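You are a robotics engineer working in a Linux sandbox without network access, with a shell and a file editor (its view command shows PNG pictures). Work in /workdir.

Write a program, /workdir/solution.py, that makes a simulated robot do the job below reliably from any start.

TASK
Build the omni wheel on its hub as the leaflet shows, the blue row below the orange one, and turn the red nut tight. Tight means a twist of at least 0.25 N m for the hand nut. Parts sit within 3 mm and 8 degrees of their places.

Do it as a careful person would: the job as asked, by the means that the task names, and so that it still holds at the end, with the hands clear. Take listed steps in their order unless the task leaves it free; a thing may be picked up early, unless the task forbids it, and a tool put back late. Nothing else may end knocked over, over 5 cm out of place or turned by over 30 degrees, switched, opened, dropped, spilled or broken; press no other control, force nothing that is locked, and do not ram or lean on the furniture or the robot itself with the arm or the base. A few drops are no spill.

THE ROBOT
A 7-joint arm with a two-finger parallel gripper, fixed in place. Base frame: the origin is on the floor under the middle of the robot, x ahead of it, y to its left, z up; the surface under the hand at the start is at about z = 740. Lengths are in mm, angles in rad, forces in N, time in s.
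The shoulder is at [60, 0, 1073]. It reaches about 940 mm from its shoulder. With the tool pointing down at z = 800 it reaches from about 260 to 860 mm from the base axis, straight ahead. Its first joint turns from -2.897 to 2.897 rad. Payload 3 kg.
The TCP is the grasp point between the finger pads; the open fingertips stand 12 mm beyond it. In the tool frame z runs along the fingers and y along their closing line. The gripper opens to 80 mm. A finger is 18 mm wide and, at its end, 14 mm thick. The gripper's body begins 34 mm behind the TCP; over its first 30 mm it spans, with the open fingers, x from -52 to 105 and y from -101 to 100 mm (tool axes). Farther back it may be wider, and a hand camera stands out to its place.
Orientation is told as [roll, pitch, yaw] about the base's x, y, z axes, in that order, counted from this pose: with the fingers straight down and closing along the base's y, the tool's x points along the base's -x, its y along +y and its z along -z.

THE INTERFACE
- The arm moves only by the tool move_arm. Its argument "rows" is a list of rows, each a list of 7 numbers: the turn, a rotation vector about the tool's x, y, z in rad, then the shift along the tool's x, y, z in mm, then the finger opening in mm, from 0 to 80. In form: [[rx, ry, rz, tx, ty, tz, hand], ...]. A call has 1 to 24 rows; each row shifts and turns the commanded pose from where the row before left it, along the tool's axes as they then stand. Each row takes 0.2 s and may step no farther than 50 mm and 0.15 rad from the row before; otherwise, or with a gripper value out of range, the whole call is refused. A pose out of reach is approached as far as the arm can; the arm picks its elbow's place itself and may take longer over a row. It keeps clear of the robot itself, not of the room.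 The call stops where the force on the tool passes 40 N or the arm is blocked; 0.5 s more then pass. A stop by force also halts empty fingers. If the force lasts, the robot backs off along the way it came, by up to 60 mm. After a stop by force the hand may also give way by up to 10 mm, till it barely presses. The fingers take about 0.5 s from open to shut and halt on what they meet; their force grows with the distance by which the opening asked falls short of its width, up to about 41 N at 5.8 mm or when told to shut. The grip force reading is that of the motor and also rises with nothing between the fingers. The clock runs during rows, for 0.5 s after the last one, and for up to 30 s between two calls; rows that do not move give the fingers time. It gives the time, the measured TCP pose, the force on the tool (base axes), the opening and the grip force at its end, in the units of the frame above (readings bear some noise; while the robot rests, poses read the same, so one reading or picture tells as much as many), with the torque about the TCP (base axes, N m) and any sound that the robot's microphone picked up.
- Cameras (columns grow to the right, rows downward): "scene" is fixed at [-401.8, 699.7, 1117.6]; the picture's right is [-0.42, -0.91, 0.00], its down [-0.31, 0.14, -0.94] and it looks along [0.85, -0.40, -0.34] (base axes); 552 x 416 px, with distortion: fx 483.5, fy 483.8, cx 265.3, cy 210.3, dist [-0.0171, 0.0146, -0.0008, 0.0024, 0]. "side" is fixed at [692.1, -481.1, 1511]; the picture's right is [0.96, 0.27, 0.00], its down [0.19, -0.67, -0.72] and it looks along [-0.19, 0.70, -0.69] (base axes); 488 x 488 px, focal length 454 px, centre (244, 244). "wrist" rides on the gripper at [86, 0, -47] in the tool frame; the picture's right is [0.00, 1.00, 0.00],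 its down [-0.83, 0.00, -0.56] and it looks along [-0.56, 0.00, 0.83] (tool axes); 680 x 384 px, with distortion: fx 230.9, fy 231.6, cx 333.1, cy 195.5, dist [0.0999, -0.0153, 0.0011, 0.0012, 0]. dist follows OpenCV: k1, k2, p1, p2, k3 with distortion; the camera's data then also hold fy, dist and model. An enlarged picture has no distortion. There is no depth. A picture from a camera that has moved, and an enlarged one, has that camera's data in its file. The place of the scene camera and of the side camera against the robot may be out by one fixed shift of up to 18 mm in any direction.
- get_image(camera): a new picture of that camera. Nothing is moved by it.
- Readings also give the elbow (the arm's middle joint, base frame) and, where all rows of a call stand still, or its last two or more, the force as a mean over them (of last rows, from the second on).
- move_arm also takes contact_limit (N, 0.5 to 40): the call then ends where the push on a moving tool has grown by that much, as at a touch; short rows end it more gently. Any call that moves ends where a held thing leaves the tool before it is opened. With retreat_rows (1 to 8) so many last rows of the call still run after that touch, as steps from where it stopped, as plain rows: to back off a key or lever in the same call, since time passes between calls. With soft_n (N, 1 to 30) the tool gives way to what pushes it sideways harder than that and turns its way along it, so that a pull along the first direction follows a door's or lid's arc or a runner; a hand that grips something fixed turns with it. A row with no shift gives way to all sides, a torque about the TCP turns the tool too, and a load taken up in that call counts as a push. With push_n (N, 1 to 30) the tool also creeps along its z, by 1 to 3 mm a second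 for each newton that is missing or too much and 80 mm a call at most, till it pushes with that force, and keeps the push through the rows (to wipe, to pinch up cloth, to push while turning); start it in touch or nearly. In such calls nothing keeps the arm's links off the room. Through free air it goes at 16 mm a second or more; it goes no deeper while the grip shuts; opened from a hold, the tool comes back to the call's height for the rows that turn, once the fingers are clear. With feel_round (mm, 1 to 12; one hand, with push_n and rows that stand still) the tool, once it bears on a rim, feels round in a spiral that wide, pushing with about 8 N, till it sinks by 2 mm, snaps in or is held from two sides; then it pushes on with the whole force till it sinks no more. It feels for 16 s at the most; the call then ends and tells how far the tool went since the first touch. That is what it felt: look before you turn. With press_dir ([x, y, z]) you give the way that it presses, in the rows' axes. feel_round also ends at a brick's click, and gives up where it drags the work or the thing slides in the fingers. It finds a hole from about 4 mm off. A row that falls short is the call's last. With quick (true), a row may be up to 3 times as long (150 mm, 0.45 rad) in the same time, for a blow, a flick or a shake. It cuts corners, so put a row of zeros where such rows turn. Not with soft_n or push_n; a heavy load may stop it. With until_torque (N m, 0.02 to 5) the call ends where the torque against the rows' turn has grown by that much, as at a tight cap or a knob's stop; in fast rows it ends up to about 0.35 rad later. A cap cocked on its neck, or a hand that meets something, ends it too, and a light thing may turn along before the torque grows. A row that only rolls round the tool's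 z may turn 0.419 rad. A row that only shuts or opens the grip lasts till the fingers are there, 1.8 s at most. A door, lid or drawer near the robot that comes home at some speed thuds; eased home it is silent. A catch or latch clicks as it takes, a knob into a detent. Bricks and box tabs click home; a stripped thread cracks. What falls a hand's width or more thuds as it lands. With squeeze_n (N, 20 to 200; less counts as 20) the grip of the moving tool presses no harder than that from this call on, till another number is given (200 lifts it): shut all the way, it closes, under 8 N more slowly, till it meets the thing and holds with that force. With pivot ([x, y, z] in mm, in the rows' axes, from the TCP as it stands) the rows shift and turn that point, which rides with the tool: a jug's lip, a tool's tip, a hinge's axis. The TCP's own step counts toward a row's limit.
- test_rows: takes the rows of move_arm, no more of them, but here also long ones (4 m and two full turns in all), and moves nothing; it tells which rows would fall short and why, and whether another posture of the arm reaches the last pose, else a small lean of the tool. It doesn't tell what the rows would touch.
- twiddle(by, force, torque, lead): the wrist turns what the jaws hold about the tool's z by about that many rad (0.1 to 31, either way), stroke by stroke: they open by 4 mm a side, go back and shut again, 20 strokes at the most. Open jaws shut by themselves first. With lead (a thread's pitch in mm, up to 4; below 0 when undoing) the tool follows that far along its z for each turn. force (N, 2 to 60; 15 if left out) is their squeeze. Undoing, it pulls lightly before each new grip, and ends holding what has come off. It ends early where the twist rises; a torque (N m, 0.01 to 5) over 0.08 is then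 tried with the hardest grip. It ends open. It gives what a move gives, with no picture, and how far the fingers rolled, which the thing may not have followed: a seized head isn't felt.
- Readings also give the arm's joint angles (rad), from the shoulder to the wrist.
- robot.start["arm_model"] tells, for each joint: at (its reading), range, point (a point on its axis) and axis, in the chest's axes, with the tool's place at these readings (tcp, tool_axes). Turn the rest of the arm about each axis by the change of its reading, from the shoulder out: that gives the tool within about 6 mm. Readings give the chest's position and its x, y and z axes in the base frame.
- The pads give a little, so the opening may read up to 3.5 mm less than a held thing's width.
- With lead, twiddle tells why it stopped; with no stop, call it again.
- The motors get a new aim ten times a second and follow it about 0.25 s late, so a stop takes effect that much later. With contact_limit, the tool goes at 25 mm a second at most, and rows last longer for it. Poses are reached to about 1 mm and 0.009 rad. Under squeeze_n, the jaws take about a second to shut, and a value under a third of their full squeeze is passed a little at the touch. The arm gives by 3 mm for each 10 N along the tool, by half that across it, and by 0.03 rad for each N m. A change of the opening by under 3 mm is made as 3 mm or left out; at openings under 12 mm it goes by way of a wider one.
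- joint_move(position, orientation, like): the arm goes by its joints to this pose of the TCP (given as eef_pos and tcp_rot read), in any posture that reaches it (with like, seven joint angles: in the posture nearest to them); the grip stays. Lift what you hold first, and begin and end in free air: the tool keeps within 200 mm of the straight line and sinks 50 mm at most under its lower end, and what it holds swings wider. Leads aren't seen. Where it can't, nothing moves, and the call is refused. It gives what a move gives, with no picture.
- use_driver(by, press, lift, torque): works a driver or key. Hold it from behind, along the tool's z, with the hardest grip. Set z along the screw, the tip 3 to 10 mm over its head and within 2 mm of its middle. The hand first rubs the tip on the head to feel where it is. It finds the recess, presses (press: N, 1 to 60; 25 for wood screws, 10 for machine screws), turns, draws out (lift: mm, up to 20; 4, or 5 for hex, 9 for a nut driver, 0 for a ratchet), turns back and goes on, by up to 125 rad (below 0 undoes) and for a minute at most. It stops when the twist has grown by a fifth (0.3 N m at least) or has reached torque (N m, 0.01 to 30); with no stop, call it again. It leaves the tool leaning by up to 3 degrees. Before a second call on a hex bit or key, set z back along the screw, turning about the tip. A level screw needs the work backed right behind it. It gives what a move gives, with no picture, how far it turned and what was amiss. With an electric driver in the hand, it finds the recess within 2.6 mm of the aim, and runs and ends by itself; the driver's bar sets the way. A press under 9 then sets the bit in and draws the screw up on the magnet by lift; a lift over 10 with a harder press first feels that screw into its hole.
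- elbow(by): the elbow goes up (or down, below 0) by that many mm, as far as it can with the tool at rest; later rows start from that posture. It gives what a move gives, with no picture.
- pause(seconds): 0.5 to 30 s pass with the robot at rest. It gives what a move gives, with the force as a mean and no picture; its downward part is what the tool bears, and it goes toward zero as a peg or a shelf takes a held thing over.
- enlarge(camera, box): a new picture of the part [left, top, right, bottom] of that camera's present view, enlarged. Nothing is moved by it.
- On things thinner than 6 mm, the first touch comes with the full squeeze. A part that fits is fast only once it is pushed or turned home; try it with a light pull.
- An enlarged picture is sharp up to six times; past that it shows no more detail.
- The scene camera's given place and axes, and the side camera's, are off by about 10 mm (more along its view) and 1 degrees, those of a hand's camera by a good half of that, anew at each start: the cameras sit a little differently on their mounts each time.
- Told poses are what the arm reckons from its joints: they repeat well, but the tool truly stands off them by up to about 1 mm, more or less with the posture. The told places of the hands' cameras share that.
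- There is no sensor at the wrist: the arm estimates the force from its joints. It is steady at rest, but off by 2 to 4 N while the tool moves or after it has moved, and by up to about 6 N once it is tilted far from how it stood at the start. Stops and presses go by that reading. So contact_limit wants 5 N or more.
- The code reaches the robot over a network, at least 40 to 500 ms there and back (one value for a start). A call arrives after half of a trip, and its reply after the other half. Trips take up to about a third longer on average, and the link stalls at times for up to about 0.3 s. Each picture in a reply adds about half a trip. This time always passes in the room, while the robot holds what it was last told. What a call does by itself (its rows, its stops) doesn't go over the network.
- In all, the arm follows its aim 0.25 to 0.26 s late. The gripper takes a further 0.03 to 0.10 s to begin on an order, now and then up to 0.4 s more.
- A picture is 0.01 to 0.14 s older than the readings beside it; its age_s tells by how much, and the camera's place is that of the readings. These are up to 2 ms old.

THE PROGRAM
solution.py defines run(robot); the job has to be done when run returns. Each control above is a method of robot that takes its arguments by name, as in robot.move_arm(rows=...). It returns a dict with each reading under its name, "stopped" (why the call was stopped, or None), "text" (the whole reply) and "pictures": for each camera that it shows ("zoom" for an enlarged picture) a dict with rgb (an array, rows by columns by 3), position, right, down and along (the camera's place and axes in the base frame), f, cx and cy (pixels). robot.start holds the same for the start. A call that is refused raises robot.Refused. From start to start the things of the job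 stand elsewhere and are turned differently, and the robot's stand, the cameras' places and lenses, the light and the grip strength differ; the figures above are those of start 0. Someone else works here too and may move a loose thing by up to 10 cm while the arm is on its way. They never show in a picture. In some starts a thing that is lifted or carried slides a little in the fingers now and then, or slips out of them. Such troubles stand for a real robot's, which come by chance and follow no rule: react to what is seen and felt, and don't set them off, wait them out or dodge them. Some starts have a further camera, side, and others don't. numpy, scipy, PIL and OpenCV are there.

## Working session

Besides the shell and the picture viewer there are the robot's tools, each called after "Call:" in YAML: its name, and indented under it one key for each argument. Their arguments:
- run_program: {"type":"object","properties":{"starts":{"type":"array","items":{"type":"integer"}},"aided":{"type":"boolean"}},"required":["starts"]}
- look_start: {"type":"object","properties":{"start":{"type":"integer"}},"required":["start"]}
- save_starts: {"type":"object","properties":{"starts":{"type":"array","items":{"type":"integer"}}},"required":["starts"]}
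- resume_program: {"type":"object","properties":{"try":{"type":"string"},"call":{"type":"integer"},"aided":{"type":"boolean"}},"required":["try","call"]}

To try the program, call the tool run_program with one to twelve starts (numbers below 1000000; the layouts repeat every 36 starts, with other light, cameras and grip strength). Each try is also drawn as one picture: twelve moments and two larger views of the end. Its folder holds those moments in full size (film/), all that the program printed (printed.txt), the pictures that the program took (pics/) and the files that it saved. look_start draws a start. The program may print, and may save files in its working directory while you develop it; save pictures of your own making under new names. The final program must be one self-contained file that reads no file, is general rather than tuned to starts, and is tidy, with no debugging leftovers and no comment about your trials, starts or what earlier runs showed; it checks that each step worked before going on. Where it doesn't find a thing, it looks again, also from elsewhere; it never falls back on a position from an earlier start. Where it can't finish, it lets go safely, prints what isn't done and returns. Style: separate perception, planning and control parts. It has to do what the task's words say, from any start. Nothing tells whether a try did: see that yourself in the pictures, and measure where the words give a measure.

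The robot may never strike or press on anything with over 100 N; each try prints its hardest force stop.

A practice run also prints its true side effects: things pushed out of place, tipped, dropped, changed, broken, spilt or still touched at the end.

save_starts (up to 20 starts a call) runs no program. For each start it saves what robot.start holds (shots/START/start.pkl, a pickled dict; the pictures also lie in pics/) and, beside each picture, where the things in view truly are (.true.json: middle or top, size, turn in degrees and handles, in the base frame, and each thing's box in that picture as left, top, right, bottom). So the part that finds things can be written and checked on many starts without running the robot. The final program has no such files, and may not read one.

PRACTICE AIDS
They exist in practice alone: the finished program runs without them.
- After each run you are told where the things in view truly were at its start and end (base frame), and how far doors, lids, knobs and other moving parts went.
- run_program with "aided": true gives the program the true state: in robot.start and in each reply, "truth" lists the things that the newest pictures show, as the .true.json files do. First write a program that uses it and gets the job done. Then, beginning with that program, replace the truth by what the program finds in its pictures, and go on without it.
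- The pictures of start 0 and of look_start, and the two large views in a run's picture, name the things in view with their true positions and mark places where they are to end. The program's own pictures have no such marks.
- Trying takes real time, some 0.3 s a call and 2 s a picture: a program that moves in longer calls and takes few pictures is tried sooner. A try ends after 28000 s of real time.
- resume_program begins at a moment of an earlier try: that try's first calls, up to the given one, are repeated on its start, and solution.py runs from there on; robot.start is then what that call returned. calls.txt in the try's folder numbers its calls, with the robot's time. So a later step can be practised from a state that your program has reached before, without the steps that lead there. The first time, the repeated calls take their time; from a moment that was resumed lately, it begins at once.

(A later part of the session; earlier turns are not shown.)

```bash
cd /workdir; sed -n 420,740p dev/src/2_perception.py
```

```text
    return [locate_flat(Thing(NUT, standing(pose, scene.floor(pose.p))), [view], 6.0)
            for _, pose in matches]


def seek_roller(view, centres, span, tilts=(0.0,)):
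    """The likeliest rough poses of a roller within span of one of the centres, the best first."""
    guesses = [Pose(centre, rot("z", yaw) @ rot("y", tilt))
               for centre in centres for yaw in np.arange(12) * np.pi / 12 for tilt in tilts]
    found = [search_pose(ROLLER, guess, view, (span, span, 0, 0, 0, 0), 2.0) for guess in guesses]
    found.sort(key=lambda thing: -thing.quality)
    return [thing.pose for thing in found[:1 + len(tilts)] if thing.quality > 0.18]


def first_good(fits, enough=0.85):
    """The first fit of this quality, or else the best."""
    tried = []
    for thing in fits:
        tried.append(thing)
        if thing.quality > enough:
            break
    return best_of(tried)


def behind_rails(view, scene, point):
    """The view without those rails of the rack that stand between the eye and the point."""
    if scene.rack is None or flat_distance(point, scene.rack.pose.p) > 160:
        return view
    near, far = scene.rack.pose.inv().apply([view.eye, point])[:, 1]
    return view.without(rail for rail, y in zip(scene.rack.solids(), RAIL_PLACES)
                        if (near - y) * (far - y) < 0 and abs(far - y) < 45)


def locate_roller(guess, views, scene):
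    """A roller's exact pose. It is taken to lie on the floor unless the views show otherwise."""
    views = [behind_rails(view, scene, guess.p) for view in views]
    best = fit_pose(ROLLER, upright(guess), views, ANY_ROLLER_POSE, (4, 2.5, 1.2, 0.6))
    sight, fits = best.pose.p - views[-1].eye, []
    for floor in scene.table + np.array([0.0, RACK_FLOOR, BASE_FLOOR]):
        drop = floor + ROLLER.rest - best.pose.p[2]
        level = Pose.level(*(best.pose.p + sight * drop / sight[2]), best.pose.yaw)
        if abs(drop) < max(16, 0.09 * np.linalg.norm(sight)) and scene.floor(level.p) == floor:
            fits.append(fit_pose(ROLLER, level, views, (10, 10, 0.1, 0.01, 0.01, 0.3)))
    lying = best_of(fits)
    if lying and (lying.pose.p[2] > best.pose.p[2] or lying.quality > best.quality - 0.12):
        best = replace(lying, quality=max(lying.quality, best.quality))
    return replace(best, pose=upright(best.pose))


def is_black(roller):
    """Whether the side of its barrel that faces the camera shows nothing bright."""
    view, skin = roller.view, ROLLER.skin[::3]
    sight = unit(roller.pose.inv().apply(view.eye) * [0, 1, 1])
    points = roller.pose.apply(skin[(skin @ sight > 8) & (np.abs(skin[:, 0]) < 14)])
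    light = sample(view.channel("bright", 0.7), view.project(points)) * view.shows(points)
    return np.percentile(light, 97) < 0.4


def pin_pairs(view, scene, fixture):
    """Rough poses of rollers on the rack or the base, where their pins show better than they do."""
    x, y = (np.arange(-half, half) for half in fixture.shape.cloud.max(0)[:2] + 26)
    level = standing(fixture.pose, scene.floor(fixture.pose.p) + ROLLER.rest)
    points = level.apply(np.dstack([*np.meshgrid(x, y), np.zeros((len(y), len(x)))]))
    light = -sample(view.channel("dark", 0.6), view.project(points))
    ring = cv2.circle(np.zeros((13, 13), np.uint8), (6, 6), 6, 1)
    glint = (light - cv2.dilate(light, ring)) * view.shows(points)
    pins = points[(glint > 0.06) & (glint == cv2.dilate(glint, np.ones((7, 7))))]
    pairs = [Pose.level(*(a + b) / 2, np.arctan2(b[1] - a[1], b[0] - a[0]))
             for a, b in itertools.combinations(pins, 2) if 40 < np.linalg.norm(b - a) < 52]
    return [pose for pose in pairs if is_black(Thing(ROLLER, pose, view=view))]


def spot_rollers(view, scene, farthest):
    """By their outline, which must fit best on the dark base, or by their pins."""
    guesses = []
    for _, pose in match_outline(view, scene, "black", ROLLER.rings, scene.table + 12, np.pi, 0.3,
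                                 cell=3.0, band=6.0):
        rough = Thing(ROLLER, standing(pose, scene.floor(pose.p) + ROLLER.rest), view=view)
        if rough.range < farthest + 20 and is_on_bench(rough, scene):
            least = 0.82 if scene.base.is_under(pose.p, 10) else 0.6 if scene.in_rack(pose.p) else 0.74
            clear = behind_rails(view, scene, pose.p)
            guesses += [(guess, least) for guess in seek_roller(clear, [rough.pose.p], 14.0)[:1]]
    for fixture in filter(None, (scene.rack, scene.base)):
        if np.linalg.norm(fixture.pose.p - view.eye) < 450:
            guesses += [(guess, 0.55) for guess in pin_pairs(view, scene, fixture)]
    fits = [(locate_roller(guess, [view], scene), least) for guess, least in guesses]
    return distinct([fit for fit, least in fits if fit.quality > least and is_black(fit)], 15)


def spot_strays(views, scene, level, free_seats):
    """Rollers that lie on the wheel, whose top is at this level, or hang from it."""
    seated = [thing for thing in scene.mounted if thing.shape is ROLLER]
    views = [view.without(scene.hub.solids()[:2]) for view in views]
    bare = views[0].without(solids_of(seated))
    found = [fit_in_depth(seat, views) for seat in free_seats]
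    for _, pose in match_outline(bare, scene, "black", ROLLER.rings, level, np.pi, 0.25, band=6.0):
        if flat_distance(pose.p, scene.hub.pose.p) < PLATE_RADIUS + 25:
            sight = (pose.p - bare.eye) / (pose.p - bare.eye)[2]
            guesses = seek_roller(bare, [pose.p + rise * sight for rise in (8, -8)], 12.0,
                                  both_ways(0, 0.45, 0.9))
            found += [fit_in_depth(guess, views) for guess in guesses]
    return distinct([thing for thing in found if thing.quality > 0.5 and all(
        np.linalg.norm(thing.pose.p - other.pose.p) > 15 for other in seated)], 15)


def fit_in_depth(guess, views):
    """A roller in any pose: fitted to the first view, and moved along its sight to suit the rest."""
    spread = 10, 10, 10, 0.01, 0.3, 0.3
    pose = fit_pose(ROLLER, guess, views[:1], spread, (4, 2.5, 1.2)).pose
    sight = unit(pose.p - views[0].eye)
    rough = best_of(search_pose(ROLLER, Pose(pose.p + depth * sight, pose.R), views[-1], [0] * 6, 3.0)
                    for depth in range(-15, 16, 3))
    found = fit_pose(ROLLER, rough.pose, views, spread, (4, 2.5, 1.2, 0.6))
    return replace(found, pose=upright(found.pose))


def locate(thing, views, scene):
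    if thing.shape is ROLLER:
        return locate_roller(thing.pose, views, scene)
    return locate_flat(thing, views)


def facing(view, scene, point):
    """The view without those parts of the wheel that may hide, or be taken for, a thing at point."""
    if scene.hub is None:
        return view
    above = [thing for thing in scene.mounted if thing.shape is ROLLER
             or thing.pose.p[2] > point[2]]
    hub = scene.hub.solids()
    return view.without(solids_of(above) + (hub if point[2] < scene.hub.pose.p[2] else hub[:2]))


def update_scene(scene, view, farthest=400.0):
    """Enters the loose things that the view shows, and strikes out those that are gone."""
    low = facing(view, scene, scene.table * UP)
    follow_rack(scene, low)
    seen = spot_rollers(low, scene, farthest) + spot_nuts(low, scene)
    seen += [identify_plate(rough) for colour in COVER for rough in spot_plates(low, scene, colour)
             if rough.range < farthest]
    seen = [thing for thing in seen if thing.range < farthest and thing.quality > 0.55
            and is_on_bench(thing, scene)]
    for known in list(scene.loose):
        twins = [thing for thing in seen if thing.shape.shade == known.shape.shade
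                 and flat_distance(thing.pose.p, known.pose.p) < max(16, 0.6 * known.shape.radius)]
        seen = [thing for thing in seen if thing not in twins]
        distance = np.linalg.norm(known.pose.p - view.eye)
        if twins and (distance < 300 or distance < known.range):
            known.become(twins[0])
        elif not twins and distance < 330:
            open_view = low if known.pose.p[2] < scene.table + 30 else facing(view, scene, known.pose.p)
            if open_view.shows(known.cloud()).mean() > 0.6:
                again = locate(known, [open_view], scene)
                if again.quality < 0.5 or np.linalg.norm(again.pose.p - known.pose.p) > 12:
                    scene.loose.remove(known)
                else:
                    known.become(again)
    scene.loose += seen


def holds_pins(carrier, slot, view):
    """Whether both ends of a seat show grey; an empty slot shows the carrier's own colour."""
    def tint(points):
        r, _, b = sample(view.colour, view.project(points)).T + 0.02
        return np.log(r / b) + 0.25     # about 0 for grey, which is bluer than the table

    top = carrier.pose.apply(carrier.shape.points - 2.0 * carrier.shape.outward)
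    own = np.median(tint(top[view.shows(top)]))
    pin = np.array(list(itertools.product((21.0, 21.7, 22.4), (-0.8, 0.0, 0.8), [1.8])))
    return all(tint(roller_seat(carrier, slot).apply(pin * [end, 1, 1])).mean() / own < 0.5
               for end in (1, -1))


def is_seated(carrier, slot, view):
    """Whether the view from above shows a roller in the seat, with its pins in the slots."""
    seat = roller_seat(carrier, slot)
    found = fit_pose(ROLLER, seat, [view], (10, 10, 0.02, 0.01, 0.001, 0.3))
    off = seat.inv() @ found.pose
    return (found.quality > 0.3 and (np.abs(off.p[:2]) < [2.6, 1.4]).all()
            and abs(off.R[1, 0]) < 3.0 * DEG and holds_pins(carrier, slot, view))


def is_pushed_down(carrier, point, view):
    """Whether the view shows the carrier tipped toward the point, as by a pin that missed its slot."""
    found = fit_pose(carrier.shape, carrier.pose, [view], (1, 1, 5, 0.1, 0.1, 0.04), (4, 2.5, 1.2, 0.6))
    return found.quality < 0.4 or (found.pose @ carrier.pose.inv()).apply(point)[2] < point[2] - 1.6


def locate_on_hub(shape, place, views, scene):
    """A plate or nut on the hub: in its place, caught higher up, or the one that lies below."""
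    views = [view.without(scene.hub.solids()[:2]) for view in views]
    spans = 0, 0, 30, 0, 0, shape.period / 2
    rough = search_pose(shape, place.raised(20), views[-1], spans, 1.5).pose
    starts = [place, search_pose(shape, rough, views[0], (0, 0, 8, 0, 0, 0), 1.0).pose]
    return best_of(fit_pose(shape, start, views, (2, 2, 10, 0.03, 0.03, 0.1)) for start in starts)


def is_home(part, place):
    return part.pose.p[2] < place.p[2] + 1.6 and part.pose.tilt < 1.0 * DEG


def locate_held(held, view):
    """Where the thing in the fingers is now, in the tool's frame.

    It may have slid along the pads, and turned about the line along which they close.
    """
    shape, spread, reaches = held.shape, (4, 4, 4, 0.03, 0.03, 0.03), (2.5, 1.5, 0.8, 0.5)
    if shape is ROLLER:
        shape, spread, reaches = HELD_ROLLER, (4, 0.5, 4, 0.01, 0.1, 0.01), (1.5, 0.8, 0.4, 0.15)
    best = fit_pose(shape, view.tool @ held.pose, [view], spread, reaches)
    if held.shape is ROLLER:    # one view tells little of depth, and its axle is the less likely way
        steady = fit_pose(shape, view.tool @ held.pose, [view], (0.04, *spread[1:]), reaches)
        best = steady if steady.quality > best.quality - 0.12 else best
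    for turn in both_ways(0, 4, 8, 12, 16, 20, 25, 30, 36):
        if best.quality > 0.92:
            break
        guess = view.tool @ Pose(held.pose.p, rot("y", turn * DEG) @ held.pose.R)
        across = np.abs(held.pose.R[1]) > 0.9
        start = search_pose(shape, guess, view, [*np.where(across, 0, 9), 0, 0, 0], 1.0).pose
        found = fit_pose(shape, start, [view], spread, reaches)
        best = found if found.quality > best.quality + 0.05 else best
    return Thing(held.shape, view.tool.inv() @ best.pose, best.quality, view)


# ---- The fixtures: the hub in its base, the rack and the leaflet ----

def spot_base(views, scene):
    rings = HUB_BASE.rings + [regular(12, 26.0)]
    found = [Thing(HUB_BASE, standing(pose, scene.table), score, view) for view in views
             for score, pose in match_outline(view, scene, "charcoal", rings, scene.table + 6, np.pi,
                                              0.55, cell=3.0, band=15.0)]
    return best_of(found)


def locate_hub(base, view):
    """The hub, by the hexagon of its flange."""
    guess = base.pose.raised(FLANGE_HEIGHT)
    start = search_pose(HUB, guess, view, (5, 5, 0, 0, 0, SECTOR / 2), 1.0).pose
    view = view.without(Thing(HUB, start).solids()[:2])
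    return fit_pose(HUB, guess, [view], on_table(lift=0.05, turn=1.0), (1.5, 0.8, 0.6), start)


def spot_rack(views, scene):
    found = [(score, view, standing(pose, scene.table)) for view in views
             for score, pose in match_outline(view, scene, "grey", [rectangle(97, 97)], scene.table + 8,
                                              np.pi / 2, 0.45, cell=4.0, band=25.0)]
    if not found:
        return None
    _, view, pose = max(found, key=lambda entry: entry[0])
    return best_of(locate_rack(pose.turned("z", turn), view, 10.0) for turn in (0, np.pi / 2))


def locate_rack(guess, view, span):
    start = search_pose(RACK, guess, view, (0, span, 0, 0, 0, span / 100), 1.5).pose
    return fit_pose(RACK, guess, [view], on_table(4.0, 0.05, 0.1), (1.5, 1.0), start)


def follow_rack(scene, view):
    """Measures the rack anew, for it is loose, if the view shows it well."""
    rack = scene.rack
    if rack and np.linalg.norm(rack.pose.p - view.eye) < 320 and view.shows(rack.cloud()).mean() > 0.7:
        found = locate_rack(standing(rack.pose, scene.table), view, 6.0)
        if found.quality < 0.55:
            found = spot_rack([view], scene)
        if found and found.quality > 0.55:
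            rack.become(found)


def print_points(views, table, leeway):
    """Points above the table, found as marks that look the same in two of the views."""
    sift, features, points = cv2.SIFT_create(contrastThreshold=0.02), [], []
    for view in views:
        grey = cv2.resize(cv2.cvtColor(view.picture["rgb"], cv2.COLOR_RGB2GRAY), None, fx=2, fy=2,
                          interpolation=cv2.INTER_CUBIC)
        marks, codes = sift.detectAndCompute(grey, cv2.resize(np.uint8(view.clear), None, fx=2, fy=2))
        if len(marks) > 1:
            features.append((view.eye, view.rays([np.array(m.pt) / 2 - 0.25 for m in marks]), codes))
    for (eye_a, rays_a, codes_a), (eye_b, rays_b, codes_b) in itertools.combinations(features, 2):
        for best, second in cv2.BFMatcher().knnMatch(codes_a, codes_b, k=2):
            a, b = rays_a[best.queryIdx], rays_b[best.trainIdx]
            if best.distance < 0.8 * second.distance and a @ b < 0.985:
                s, t = np.linalg.lstsq(np.c_[a, -b], eye_b - eye_a, rcond=None)[0]
                if min(s, t) > 150 and np.linalg.norm(eye_a + s * a - eye_b - t * b) < leeway:
                    points.append((eye_a + s * a + eye_b + t * b) / 2)
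    return np.array([p for p in points if table + 25 < p[2] < table + 300]).reshape(-1, 3)


def find_leaflet(views, table, leeway):
    """The leaning leaflet with the room behind it; leeway is how far the views may disagree."""
    points = print_points(views, table, leeway)
    if len(points) < 12:
        return None
    triples = points[np.random.default_rng(0).integers(len(points), size=(1500, 3))]
    normals = unit(np.cross(triples[:, 1] - triples[:, 0], triples[:, 2] - triples[:, 0]))
    near = np.abs(normals @ points.T - (normals * triples[:, 0]).sum(1)[:, None]) < leeway
    near &= np.abs(np.abs(normals[:, 2:]) - 0.5) < 0.25
    board = points[near[np.argmax(near.sum(1))]]
    if len(board) < 12:
        return None
    middle = board.mean(0)
    normal = np.linalg.svd(board - middle, full_matrices=False)[2][2]
    across = unit(np.cross(UP, normal))
    slope = np.cross(normal, across)
    slope /= slope[2]
    foot = middle - slope * (middle[2] - table)
    marks = np.arange(-LEAFLET_WIDTH, LEAFLET_WIDTH, 4.0)
    band = foot + marks[:, None, None] * across + np.arange(15, 120, 10)[:, None] * slope
    white = np.zeros(len(marks))
    for view in views:
        r, _, b = np.moveaxis(sample(view.colour, view.project(band)) + 0.02, -1, 0)
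        white += ((2 * ramp((b - r) / (b + r), 0.04, 0.1) - 1) * view.shows(band)).mean(1)
    count = int(LEAFLET_WIDTH / 4)
    left = marks[np.argmax(np.convolve(white, np.ones(count), "valid"))]
    profile = [foot, foot + slope * LEAFLET_HEIGHT, foot + slope * LEAFLET_HEIGHT * [1.1, 1.1, 0]]
    return Solid(np.array([corner + end * across for corner in profile
                           for end in (left - 2 * leeway, left + LEAFLET_WIDTH + 2 * leeway)]))
```

```bash
cd /workdir; cat dev/src/3_planning.py dev/src/4_control.py
```

```text
# ======================================================================================
# Planning: where the hand can be, how it grasps and places, and the ways in between
# ======================================================================================

APPROACH = 45.0     # how far behind a grasp the hand stops for a last look
ROLLER_GAP = 20.0   # what the finger gap reads on a roller
EYE = 86.0, 0.0, -47.0  # about where the camera is, in the tool's frame


def box_skin(low, high, spacing):
    axes = [np.linspace(a, b, int(np.ceil((b - a) / spacing)) + 1) for a, b in zip(low, high)]
    grid = np.stack(np.meshgrid(*axes), -1).reshape(-1, 3)
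    return grid[(np.isclose(grid, low) | np.isclose(grid, high)).any(1)]


@functools.lru_cache(maxsize=None)
def finger_skin(opening):
    return np.vstack([box_skin(low, high, 3.5 if high[2] > 0 else 6.0)
                      for low, high in finger_boxes(opening)])


HAND_SKIN = np.vstack([box_skin((-22, -102, -50), (22, 102, -34), 8),      # palm
                       box_skin((-32, -102, -105), (32, 102, -50), 16),
                       box_skin((55, -25, -80), (105, 25, -34), 10),       # camera
                       box_skin((-52, -30, -105), (-32, 30, -34), 12),
                       box_skin((-45, -45, -150), (90, 45, -105), 25)])


@dataclass
class Posture:
    """The arm behind a pose of the tool, with its elbow up."""
    stretch: float      # from the shoulder to the wrist
    bend: float         # of the wrist
    twist: float        # of the last joint, from the middle of its range
    spine: np.ndarray   # points along the wrist and the forearm

    @classmethod
    def behind(cls, tool):
        x, y, z = tool.R.T
        flange = tool.p - WRIST_BACK * z - SHOULDER
        outward = unit(flange * [1, 1, 0])
        side = unit(outward - (outward @ z) * z)
        wrist = flange - WRIST_OFFSET * side
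        stretch = np.linalg.norm(wrist)
        cosine = (UPPER_ARM ** 2 + stretch ** 2 - FOREARM ** 2) / (2 * UPPER_ARM * stretch)
        rise = np.arctan2(wrist[2], wrist @ outward) + np.arccos(np.clip(cosine, -1, 1))
        elbow = UPPER_ARM * (np.cos(rise) * outward + np.sin(rise) * UP)
        bend = (np.arctan2((wrist - elbow) @ outward, elbow[2] - wrist[2]) - 0.21
                - np.arctan2(z @ outward, -z[2]))
        spine = np.vstack([flange + 60 * z, flange, np.linspace(wrist, elbow, 9)]) + SHOULDER
        return cls(stretch, bend, wrap(np.arctan2(-side @ y, -side @ x) - np.pi / 4), spine)

    @property
    def strain(self):
        """0 where the arm is at ease, 1 at a limit, and infinite past it."""
        ease = min((718 - self.stretch) / 25, (self.stretch - 170) / 50,
                   (2.78 - abs(self.twist)) / 0.4, (self.bend + 0.62) / 0.2)
        straight = 0.3 * float(ramp(self.bend, 0.3, 0.0))   # a straight wrist may flip over
        return max(straight, 1 - ease) if ease >= 0 else np.inf


def strain(tool):
    return Posture.behind(tool).strain


class Room:
    """What the hand must keep clear of."""

    def __init__(self, scene, without=None, extra=()):
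        things = [scene.rack, scene.base, scene.hub, *scene.loose, *scene.mounted]
        self.solids = solids_of(thing for thing in things if thing is not without) + list(extra)
        self.solids += [scene.leaflet] * (scene.leaflet is not None)
        self.lows = np.reshape([solid.low for solid in self.solids], (-1, 3))
        self.highs = np.reshape([solid.high for solid in self.solids], (-1, 3))
        self.table = scene.table

    def clearance(self, points, enough):
        """The points' least distance from all but the table, or enough if it is more."""
        low, high = points.min(0) - enough, points.max(0) + enough
        least = enough
        for i in np.flatnonzero(((self.lows < high) & (self.highs > low)).all(1)):
            near = ((points > self.lows[i] - enough) & (points < self.highs[i] + enough)).all(1)
            if near.any():
                least = min(least, self.solids[i].distance(points[near]))
        return least

    def hides(self, eye, point):
        """From 0 to 1, how much is in the way of a look from eye at a small thing round the point."""
        line = point + unit(eye - point) * np.arange(25, 160, 8)[:, None]
        return float(ramp(self.clearance(line, 12.0), 12.0, 0.0))

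    def slack(self, tool, opening, load=None, enough=3.0):
        """The room to spare round the fingers, the hand, the arm and the load (tool's frame)."""
        fingers, hand = tool.apply(finger_skin(round(opening))), tool.apply(HAND_SKIN)
        if min(fingers[:, 2].min() - 1.2, hand[:, 2].min() - 2.5) < self.table:
            return -1.0
        least = self.clearance(fingers, enough)
        if least > 0:
            least = min(least, self.clearance(hand, enough + 3) - 3,
                        self.clearance(Posture.behind(tool).spine, enough + 70) - 70)
        if load is not None:
            least = min(least, self.clearance(tool.apply(load), enough))
        return least


def wheel_room(scene, height=45.0):
    """The room that the wheel will take when it is built up to this height over the flange."""
    return Solid(scene.hub.pose.apply(extrude(regular(16, PLATE_RADIUS + 4), 0, height)))


def cheapest_first(options, extra_cost):
    """Yields the options, given as sorted (cost, option), by their cost with extra_cost added."""
    waiting = []
    for order, (cost, option) in enumerate(options):
        while waiting and waiting[0][0] <= cost:
            yield heapq.heappop(waiting)[2]
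        total = cost + extra_cost(option)
        if np.isfinite(total):
            heapq.heappush(waiting, (total, order, option))
    while waiting:
        yield heapq.heappop(waiting)[2]


def by_cost(options):
    return sorted(options, key=lambda pair: pair[0])


def tightness(slack):
    return np.inf if slack < 0.4 else 2.0 * (3.0 - min(slack, 3.0)) ** 2


def turning(tool, present):
    """A small cost for the turn that the wrist has to make."""
    return 0.1 * abs(Posture.behind(tool).twist - Posture.behind(present).twist)


# ---- Grasps ----

@dataclass
class Grasp:
    """A way to hold a shape. Only a final grasp can mount it; the others bring it out to one."""
    hand: Pose          # the tool in the shape's frame
    opening: float      # on the way in
    width: float        # what the fingers close on
    final: bool
    swings: bool = False    # whether the shutting fingers turn it across their line

    def fits(self, gap):
        """Whether the shut fingers can have the thing between them as planned, at this gap."""
        if self.final:
            return self.width - 5 < gap < self.width + 1.5
        return 9.0 < gap < self.width + 8


def leaning(centre, yaw, pitch=0.0, roll=0.0):
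    return Pose(centre, rot("z", yaw) @ rot("x", roll) @ rot("y", pitch) @ FINGERS_DOWN)


def roller_grasps():
    """Across the barrel, from pin to pin, or on the barrel's ends above the pins; in degrees."""
    kinds = [(0, skew, (21.6 + 18 * np.sin(abs(skew) * DEG)) / np.cos(skew * DEG))
             for skew in both_ways(0, 10, 20, 30)]
    kinds += [(90, skew, 50.0) for skew in both_ways(0, 8, 16, 22)]
    depths = (6, 0, 0), (3.5, 0, 0.5), (8.5, 0, 2), (6, 4, 2), (6, -4, 2)
    for (turn, skew, width), flip, pitch, roll, (back, aside, depth_cost), spare in itertools.product(
            kinds, (0, 180), both_ways(0, 10, 20, 30, 38, 45), both_ways(0, 8, 15, 22), depths, (12, 5)):
        final = turn == 0 and skew == 0 and abs(pitch) <= 10 and aside == 0
        cost = (0 if final else 8) + abs(pitch) / 8 + abs(roll) / (3 if turn else 7) + depth_cost
        cost += (skew / (9 if turn else 12)) ** 2 + (spare < 10)
        hand = leaning((0, 0, 0), (turn + skew + flip) * DEG, pitch * DEG, roll * DEG)
        toward_tips = abs(hand.R[0, 2]) * ROLLER.radius if turn else 0.0   # how far one pin lies
        if back + toward_tips < 9:
            grasp = Grasp(hand.along(x=aside, z=-back), width + spare, width, final, skew and not turn)
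            yield cost + toward_tips, grasp
    for turn, roll, spare in itertools.product((90, 270), both_ways(0, 2), (10, 5)):
        hand = leaning(15.8 * UP, turn * DEG, 0.0, roll * DEG)
        yield 10 + abs(roll) / 4 + (spare < 10), Grasp(hand, 37.8 + spare, 37.8, False)


def plate_grasps(shape):
    """Across the core, or across the neck of a spoke."""
    for k, pitch in itertools.product(range(6), both_ways(0, 8, 15, 22, 30)):
        yaw, lean = (k + 0.5) * SECTOR, abs(pitch) * DEG
        height = 12 * np.cos(lean) + 9 * np.sin(lean) + (2.5 if shape.height < 10 else 4.0)
        if abs(pitch) <= 22:
            final = abs(pitch) <= 8
            hand = leaning(height * UP, yaw, pitch * DEG)
            yield (0 if final else 8) + abs(pitch) / 4, Grasp(hand, 74.0, CORE_WIDTH, final)
        for flip in (0, np.pi):
            hand = leaning(rot("z", yaw) @ [NECK_RADIUS, 0, height], yaw + flip, pitch * DEG)
            yield 13 + abs(pitch) / 4, Grasp(hand, NECK_WIDTH + 10, NECK_WIDTH, False)


def nut_grasps():
    for k, pitch, spare in itertools.product(range(12), both_ways(0, 10, 20, 30, 40), (14, 6)):
        hand = leaning(6 * UP, (k + 0.5) * np.pi / 6, pitch * DEG).along(z=-9.5 - abs(pitch) / 8)
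        cost = (8 if pitch else 0) + abs(pitch) / 6 + (spare < 10)
        yield cost, Grasp(hand, 43.0 + spare, 42.5, pitch == 0)


@functools.lru_cache(maxsize=None)
def grasps_of(shape):
    return by_cost(roller_grasps() if shape is ROLLER else
                   nut_grasps() if shape is NUT else plate_grasps(shape))


def plan_lift(scene, room, thing):
    """Shifts that bring the thing up: straight, or drawn out from under the wheel. None if caught."""
    cloud, outward = thing.cloud(), unit((thing.pose.p - scene.hub.pose.p) * [1, 1, 0])
    for out in (0, 10, 20, 35, 50):
        shifts = [2 * UP + part * out * outward for part in (0.5, 1) if out]
        shifts += [up * UP + out * outward for up in (15, 30, APPROACH)]
        if room.clearance(np.vstack([cloud + shift for shift in shifts]), 1.0) > -2.5:
            return shifts
    return None


def grasp_cost(room, thing, grasp, lift):
    """What reach and room add to a grasp's cost: on the way in, shut, and lifting."""
    tool = thing.pose @ grasp.hand
    cost, slack = 4 * strain(tool), 3.0
    states = itertools.chain(((tool.along(z=-back), grasp.opening) for back in (0, 12, 28, APPROACH)),
                             ((Pose(tool.p + shift, tool.R), grasp.width) for shift in (0, *lift)))
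    for pose, opening in states:
        if np.isinf(cost + tightness(slack)):
            return np.inf
        slack = min(slack, room.slack(pose, opening))
    return max(cost, 4 * strain(tool.along(z=-APPROACH))) + tightness(slack)


def plan_grasps(scene, thing, present, extra=(), final_only=False):
    """The grasps that the thing can be picked up with, best first."""
    room = Room(scene, thing, extra)
    lift = plan_lift(scene, room, thing)
    railed = scene.in_rack(thing.pose.p)
    options = ((cost, grasp) for cost, grasp in grasps_of(thing.shape)
               if lift and (grasp.final or not final_only) and not (railed and grasp.swings))

    def extra_cost(grasp):
        tool = thing.pose @ grasp.hand
        hidden = room.hides(tool.along(z=-APPROACH).apply(EYE), thing.pose.p)
        return grasp_cost(room, thing, grasp, lift) + turning(tool, present) + 4 * hidden

    return cheapest_first(options, extra_cost)


def is_handy(scene, thing, present, extra=()):
    """Whether the thing can be picked up with a final grasp."""
    return next(plan_grasps(scene, thing, present, extra, final_only=True), None) is not None


# ---- Places ----

def plan_set_downs(scene, held, present, opening):
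    """Poses of the tool that lay the held thing (tool's frame) on a free spot of the table."""
    fingers = held.pose.inv().apply(finger_skin(round(opening)))
    in_hand = held.pose.along(z=min(0.0, fingers[:, 2].min() + held.shape.rest - 1.0))
    shape, wheel = held.shape, [wheel_room(scene)]
    room, hull = Room(scene, extra=wheel), ConvexHull(np.array(scene.landmarks)[:, :2])
    spots = np.mgrid[tuple(slice(a, b, 20.0) for a, b in zip(hull.min_bound, hull.max_bound))]
    options = []
    for spot in spots.reshape(2, -1).T:
        inside = -(hull.equations @ [*spot, 1]).max()
        if inside < 0.6 * shape.radius + 10 or not 330 < flat_distance(spot, SHOULDER) < 720:
            continue
        free = room.clearance(at_height([spot] * 2, scene.table + 4) + [[0, 0, 0], [0, 0, 35]],
                              shape.radius + 50) - shape.radius
        if free > 8 and all(flat_distance(spot, other) > 2.5 * shape.radius for other in scene.taken):
            cost = flat_distance(spot, present.p) / 100 + (50 - free) / 6 + max(0, 80 - inside) / 20
            options += [(cost, Pose.level(*spot, scene.table + shape.rest, yaw))
                        for yaw in np.arange(8) * np.pi / 4]

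    def extra_cost(pose):
        tool = pose @ in_hand.inv()
        cost = 4 * max(strain(tool), strain(tool.raised(APPROACH))) + turning(tool, present)
        if np.isfinite(cost):
            cost += tightness(min(room.slack(tool.raised(up), opening) for up in (2, 30)))
        if np.isfinite(cost) and not is_handy(scene, Thing(shape, pose), tool, wheel):
            cost += 10
        return cost

    return (pose @ in_hand.inv() for pose in cheapest_first(by_cost(options), extra_cost))


def plan_seatings(scene, seat, held, present):
    """Turns of the held roller in its seat: leaning outward lets the palm pass the hub's top."""
    room = Room(scene)

    def extra_cost(turn):
        tool = seat @ turn @ held.pose.inv()
        poses = tool, tool.raised(12), tool.raised(25), tool.along(z=-20), tool.along(z=-APPROACH)
        slack = min(room.slack(pose, ROLLER_GAP + 8) for pose in poses)
        return 4 * strain(tool) + tightness(slack) + turning(tool, present)

    return cheapest_first([(lean / 20, Pose(R=rot("x", lean * DEG) @ rot("z", flip)))
                           for lean in (0, 6, 12, 17, 20, 24, 28) for flip in (0, np.pi)], extra_cost)


def plan_threadings(scene, place, held, present):
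    """The poses, one for each way round, in which the held plate or nut goes on the hub."""
    room = Room(scene)
    top = scene.hub.pose.p[2] + SHAFT_LENGTH + 10 - place.p[2]

    def extra_cost(pose):
        tool = (pose @ held.pose.inv()).raised(top)
        return 4 * strain(tool) + turning(tool, present) + tightness(room.slack(tool, 70))

    return cheapest_first([(0, place.turned("z", turn))
                           for turn in np.arange(0, 2 * np.pi - 0.01, held.shape.period)], extra_cost)


def lowest_over_hub(scene, tool):
    """The pose, raised as far as the palm needs to stay off the hub's top."""
    thread = scene.hub.solids()[1]
    while thread.distance(tool.apply(HAND_SKIN)) < 1.0:
        tool = tool.raised(0.5)
    return tool


# ---- Looks and ways ----

def at_ease(tool):
    """The pose, moved toward or away from the robot till the arm is neither folded nor stretched."""
    outward = unit((tool.p - SHOULDER) * [1, 1, 0])
    for _ in range(40):
        arm = Posture.behind(tool)
        step = -5 if arm.stretch > 705 else 5 if arm.stretch < 215 or arm.bend < -0.5 else 0
        if step == 0:
            break
        tool = Pose(tool.p + step * outward, tool.R)
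    return tool


def bearing(point):
    return float(np.arctan2(point[1] - SHOULDER[1], point[0] - SHOULDER[0]))


def looking_at(mount, point, axes, distance):
    """The tool's pose that shows the point a little above the picture's middle, off the fingers."""
    sight = axes @ mount.R @ [0, -np.sin(0.17), np.cos(0.17)]
    return Pose(point - distance * sight - axes @ mount.p, axes)


def plan_looks(scene, mount, point, distance, like):
    """Poses that show the point from this distance, with the tool turned as nearly as like is."""
    room = Room(scene)
    options = [like.R] + [leaning(point, bearing(point) + turn * np.pi / 4, pitch).R
                          for turn in range(-2, 5) for pitch in (0, 0.4, -0.3)]
    options = by_cost([(np.linalg.norm(to_rotvec(axes @ like.R.T)),
                        looking_at(mount, point, axes, distance)) for axes in options])

    def extra_cost(tool):
        eased = at_ease(tool)
        if np.isinf(strain(eased)) or room.slack(eased, 80, enough=16) <= 15:
            return np.inf
        hidden = room.hides(eased.apply(mount.p), point) * (point[2] < scene.table + FLANGE_HEIGHT - 5)
        return flat_distance(tool.p, eased.p) / 60 + 2 * strain(eased) + 3 * hidden

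    return map(at_ease, cheapest_first(options, extra_cost))


def survey_poses(table, bearings):
    """High over the bench and above all that stands on it."""
    return [leaning(SHOULDER * [1, 1, 0] + rot("z", angle) @ [430, 0, table + 410], angle, 0.25)
            for angle in bearings]


def plan_calibration(scene, plates):
    """A plate that stands free, and upright poses over it: high and low, each way round."""
    room = Room(scene)
    for plate in sorted(plates, key=lambda plate: abs(flat_distance(plate.pose.p, SHOULDER) - 480)
                        - 300 * plate.quality):
        for first, second in ((-0.7, 2.3), (0.0, 3.0), (-1.4, 1.6), (0.0, 1.8), (-1.0, 0.8)):
            poses = [leaning(standing(plate.pose, scene.table + height).p, bearing(plate.pose.p) + turn)
                     for height, turn in ((230, first), (230, second), (70, second), (70, first))]
            if all(strain(pose) < 0.5 and room.slack(pose, 80, enough=25) > 20
                   for pose in poses + [poses[-1].raised(-40)]):
                return plate, poses
    return None, []


def plan_search(scene, near):
    """Points to look at, with the tool's lean for each: all over the table and round the hub."""
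    hull, hub = ConvexHull(np.array(scene.landmarks)[:, :2]), standing(scene.hub.pose, scene.table).p
    points = [SHOULDER * [1, 1, 0] + rot("z", angle) @ [radius, 0, scene.table]
              for radius in (330, 560, 790) for angle in np.arange(-1.6, 2.2, 240 / radius)]
    looks = [(p, leaning(p, bearing(p), 0.3)) for p in points
             if (hull.equations @ [p[0], p[1], 1]).max() < 140]
    for yaw in bearing(hub) + np.arange(-2, 4) * SECTOR:
        looks.append((hub + rot("z", yaw) @ [-50, 0, 0], leaning(hub, yaw, -0.3 if scene.mounted else 0)))
    for corner in scene.rack.pose.apply(at_height(rectangle(50, 50), 0.0)) if scene.rack else ():
        looks.append((corner, leaning(corner, bearing(corner), 0.3)))
    looks.sort(key=lambda look: flat_distance(look[0], near))
    return [(near, leaning(near, bearing(near), 0.3))] + looks


def between(a, b, step, turn):
    """Poses on the straight way from a to b, no more than step and turn apart; b is the last."""
    vector = to_rotvec(a.R.T @ b.R)
    count = int(max(1, np.ceil(np.linalg.norm(b.p - a.p) / step), np.ceil(np.linalg.norm(vector) / turn)))
    return [Pose(a.p + (b.p - a.p) * t, a.R @ from_rotvec(vector * t))
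            for t in np.arange(1, count + 1) / count]


def sweep(a, b):
    """Waypoints from a to b that keep the arm at ease and the last joint within its range."""
    twists = [Posture.behind(pose).twist for pose in (a, b)]
    leans = [Pose(R=rot("z", -bearing(pose.p) - twist) @ pose.R) for pose, twist in zip((a, b), twists)]
    turn = bearing(b.p) + twists[1] - bearing(a.p) - twists[0]
    count = int(max(1, np.ceil(np.linalg.norm(b.p - a.p) / 140), np.ceil(abs(turn) / 0.55)))
    change = to_rotvec(leans[0].R.T @ leans[1].R)
    poses = []
    for t in np.arange(1, count) / count:
        p = a.p + (b.p - a.p) * t
        yaw = bearing(p) + twists[0] + (twists[1] - twists[0]) * t
        poses.append(at_ease(Pose(p, rot("z", yaw) @ leans[0].R @ from_rotvec(change * t))))
    return poses + [b]


def tool_by_joints(start, angles):
    """The tool's pose at these joint angles, by the model of the arm that the robot tells at the start."""
    model, pose = start["arm_model"], Pose(start["chest position"], np.transpose(start["chest axes"]))
    for angle, at, point, axis in zip(angles, model["at"], model["point"], model["axis"]):
        turn = from_rotvec(unit(np.array(axis)) * (angle - at))
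        pose = pose @ Pose(point - turn @ point, turn)
    return pose @ Pose(model["tcp"], np.transpose(model["tool_axes"]))


def plan_unwinding(scene, start, angles, opening, load):
    """Joint angles that lead to the plain posture high over the bench, or None if no way is clear."""
    room, here = Room(scene), tool_by_joints(start, angles)
    twist = np.clip(angles[4] + angles[6], -2.8, 1.3)
    for aside, shoulder, elbow in itertools.product((0, 0.4, -0.4), (-0.3, -0.7), (2.3, 2.0, 2.6)):
        plain = [bearing(here.p) + aside, shoulder, 0, elbow, 0, np.pi - shoulder - elbow, twist]
        path = np.linspace(angles, plain, 31)
        tools = [tool_by_joints(start, q) for q in path[1:]]
        if all(tool.p[2] > here.p[2] - 30 and room.slack(tool, opening, load, 15.0) > 14 for tool in tools):
            return path[6::6]
    return None


def plan_route(scene, start, goal, opening, load=None):
    """Waypoints from start to goal: up, across as low as is clear, and down. None if all is blocked."""
    room = Room(scene)
    slack = functools.partial(room.slack, opening=opening, load=load, enough=15.0)
    at_ends = min(slack(start), slack(goal), 3.0) - 1.0
    for wanted, height in itertools.product((14.0, 5.0), (0, 75, 105, 135, 170, 220, 280, 350, 420)):
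        a, b = (pose if pose.p[2] >= scene.table + height else
                at_ease(pose.raised(scene.table + height - pose.p[2])) for pose in (start, goal))
        across = sweep(a, b)
        crossing = [pose for c, d in zip([a] + across, across) for pose in between(c, d, 20, 0.15)]
        upright_parts = between(start, a, 15, 1) + between(b, goal, 15, 1)
        high_enough = min(a.p[2], b.p[2]) > scene.table + 50
        if high_enough and all(slack(pose) > wanted for pose in crossing) and all(
                slack(pose) > at_ends for pose in upright_parts):
            return [a] * (a is not start) + across + [goal] * (b is not goal)
    return None


# ======================================================================================
# Control: the arm, the fingers and the camera
# ======================================================================================

class Mishap(Exception):
    """A step went wrong in a way that another try may mend."""


class GiveUp(Exception):
    """The job can't be finished."""


class Arm:
    """Moves the tool to poses in the base frame, keeping count of the pose last commanded."""

    def __init__(self, robot):
        self.robot, self.reading = robot, robot.start
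        self.aim, self.opening = self.pose, 80.0
        self.camera = Camera(robot.start["pictures"]["wrist"], self.pose)

    @property
    def pose(self):
        turn = Rotation.from_euler("xyz", self.reading["tcp_rot"]).as_matrix()
        return Pose(self.reading["eef_pos"], turn @ FINGERS_DOWN)

    @property
    def gap(self):
        return float(self.reading["finger_gap"])

    @property
    def torque(self):
        """The twist on the tool about the vertical."""
        return float(self.reading["moment"][2])

    @property
    def is_contorted(self):
        """Whether the wrist or the shoulder has flipped over, which costs the arm much of its reach."""
        _, _, upper_arm, _, forearm, wrist, _ = self.reading["joint angles"]
        return abs(upper_arm) > 2.0 or (abs(forearm) > 1.6 and wrist < 0)

    def _rows(self, poses):
        steps = [a.inv() @ b for a, b in zip([self.aim] + poses, poses)]
        return [[*map(float, to_rotvec(step.R)), *map(float, step.p), self.opening] for step in steps]

    def _track(self, aim):
        """Takes the pose that was read for the commanded one, where they differ by more than noise."""
        pose = self.pose
        off = np.abs(pose.p - aim.p) > 0.75
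        askew = np.linalg.norm(to_rotvec(pose.R @ aim.R.T)) > 0.011
        self.aim = Pose(np.where(off, pose.p, aim.p), pose.R if askew else aim.R)

    def can_follow(self, waypoints):
        try:
            return "fall short" not in self.robot.test_rows(rows=self._rows(waypoints))["text"]
        except self.robot.Refused:
            return False

    def follow(self, waypoints, step=48.0, **options):
        """Goes through the waypoints in straight lines. Gives whether it got to the last."""
        poses = [pose for a, b in zip([self.aim] + waypoints, waypoints)
                 for pose in between(a, b, step, 0.145)] + waypoints[-1:]
        for first in range(0, len(poses), 24):
            batch = poses[first:first + 24]
            self.reading = self.robot.move_arm(rows=self._rows(batch), **options)
            if self.reading["stopped"] or np.linalg.norm(self.pose.p - batch[-1].p) > 12:
                self.aim = self.pose
                return False
            self.aim = batch[-1]
        self._track(self.aim)
        return True

    def move(self, *waypoints, step=48.0):
        """A move through free air."""
        if not self.follow(list(waypoints), step):
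            raise Mishap(f"a move was cut short ({self.reading['stopped']})")

    def settle(self, pose, leeway=0.7):
        """A short move, repeated for what is left of it while the tool ends off the pose."""
        for _ in range(3):
            self.move(pose, step=15.0)
            self.aim = self.pose
            if flat_distance(self.aim.p, pose.p) < leeway:
                break

    def swing(self, path):
        """Goes through these joint angles, as far as the robot agrees to."""
        with contextlib.suppress(self.robot.Refused):
            for angles in path:
                pose = tool_by_joints(self.robot.start, angles)
                turn = Rotation.from_matrix(pose.R @ FINGERS_DOWN.T).as_euler("xyz")
                self.reading = self.robot.joint_move(position=pose.p.tolist(), orientation=turn.tolist(),
                                                     like=angles.tolist())
        self.aim = self.pose

    def feel(self, pose, force=8.0):
        """A slow move that ends at a touch. Gives how far from the pose it ended."""
        self.follow([pose], 5.0, contact_limit=force)
        return float(np.linalg.norm(self.pose.p - pose.p))

    def press(self, force):
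        """Creeps along the tool till it pushes with this force. Gives whether it came to rest."""
        for _ in range(5):
            before = self.pose.p
            self.reading = self.robot.move_arm(rows=self._rows([self.aim] * 10), push_n=force)
            self.aim = self.pose
            if np.linalg.norm(self.pose.p - before) < 0.25:
                return True
        return False

    def feel_round(self, width, force):
        """Feels round on a rim for the way in, and pushes on till the tool sinks no more."""
        self.reading = self.robot.move_arm(rows=self._rows([self.aim] * 10), push_n=force,
                                           feel_round=width)
        self.aim = self.pose

    def fingers(self, opening):
        self.opening = float(np.clip(opening, 0, 80))
        self.reading = self.robot.move_arm(rows=self._rows([self.aim] * 2))

    def spin(self, turn, torque):
        """Turns what is between the fingers, stroke by stroke. Gives whether the twist rose."""
        self.reading = self.robot.twiddle(by=turn, torque=torque, lead=0.01)
        self.aim, self.opening = self.pose, self.gap
        return bool(self.reading["stopped"])

    def twist(self, turn, torque):
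        """One slow stroke about the tool's z. Gives whether the twist rose to the torque."""
        stroke = between(self.aim, self.aim.turned("z", turn), 1.0, turn / 23)
        self.follow(stroke, until_torque=torque)
        return "torque" in (self.reading["stopped"] or "")

    def look(self):
        return View(self.camera, self.robot.get_image(camera="wrist")["pictures"]["wrist"], self.gap)

    def zoom(self, points):
        """An enlarged picture of the points."""
        box = self.camera.box_around(self.pose, points)
        if box is None:
            return self.look()
        picture = self.robot.enlarge(camera="wrist", box=box)["pictures"]["zoom"]
        return View(self.camera, picture, self.gap)
```

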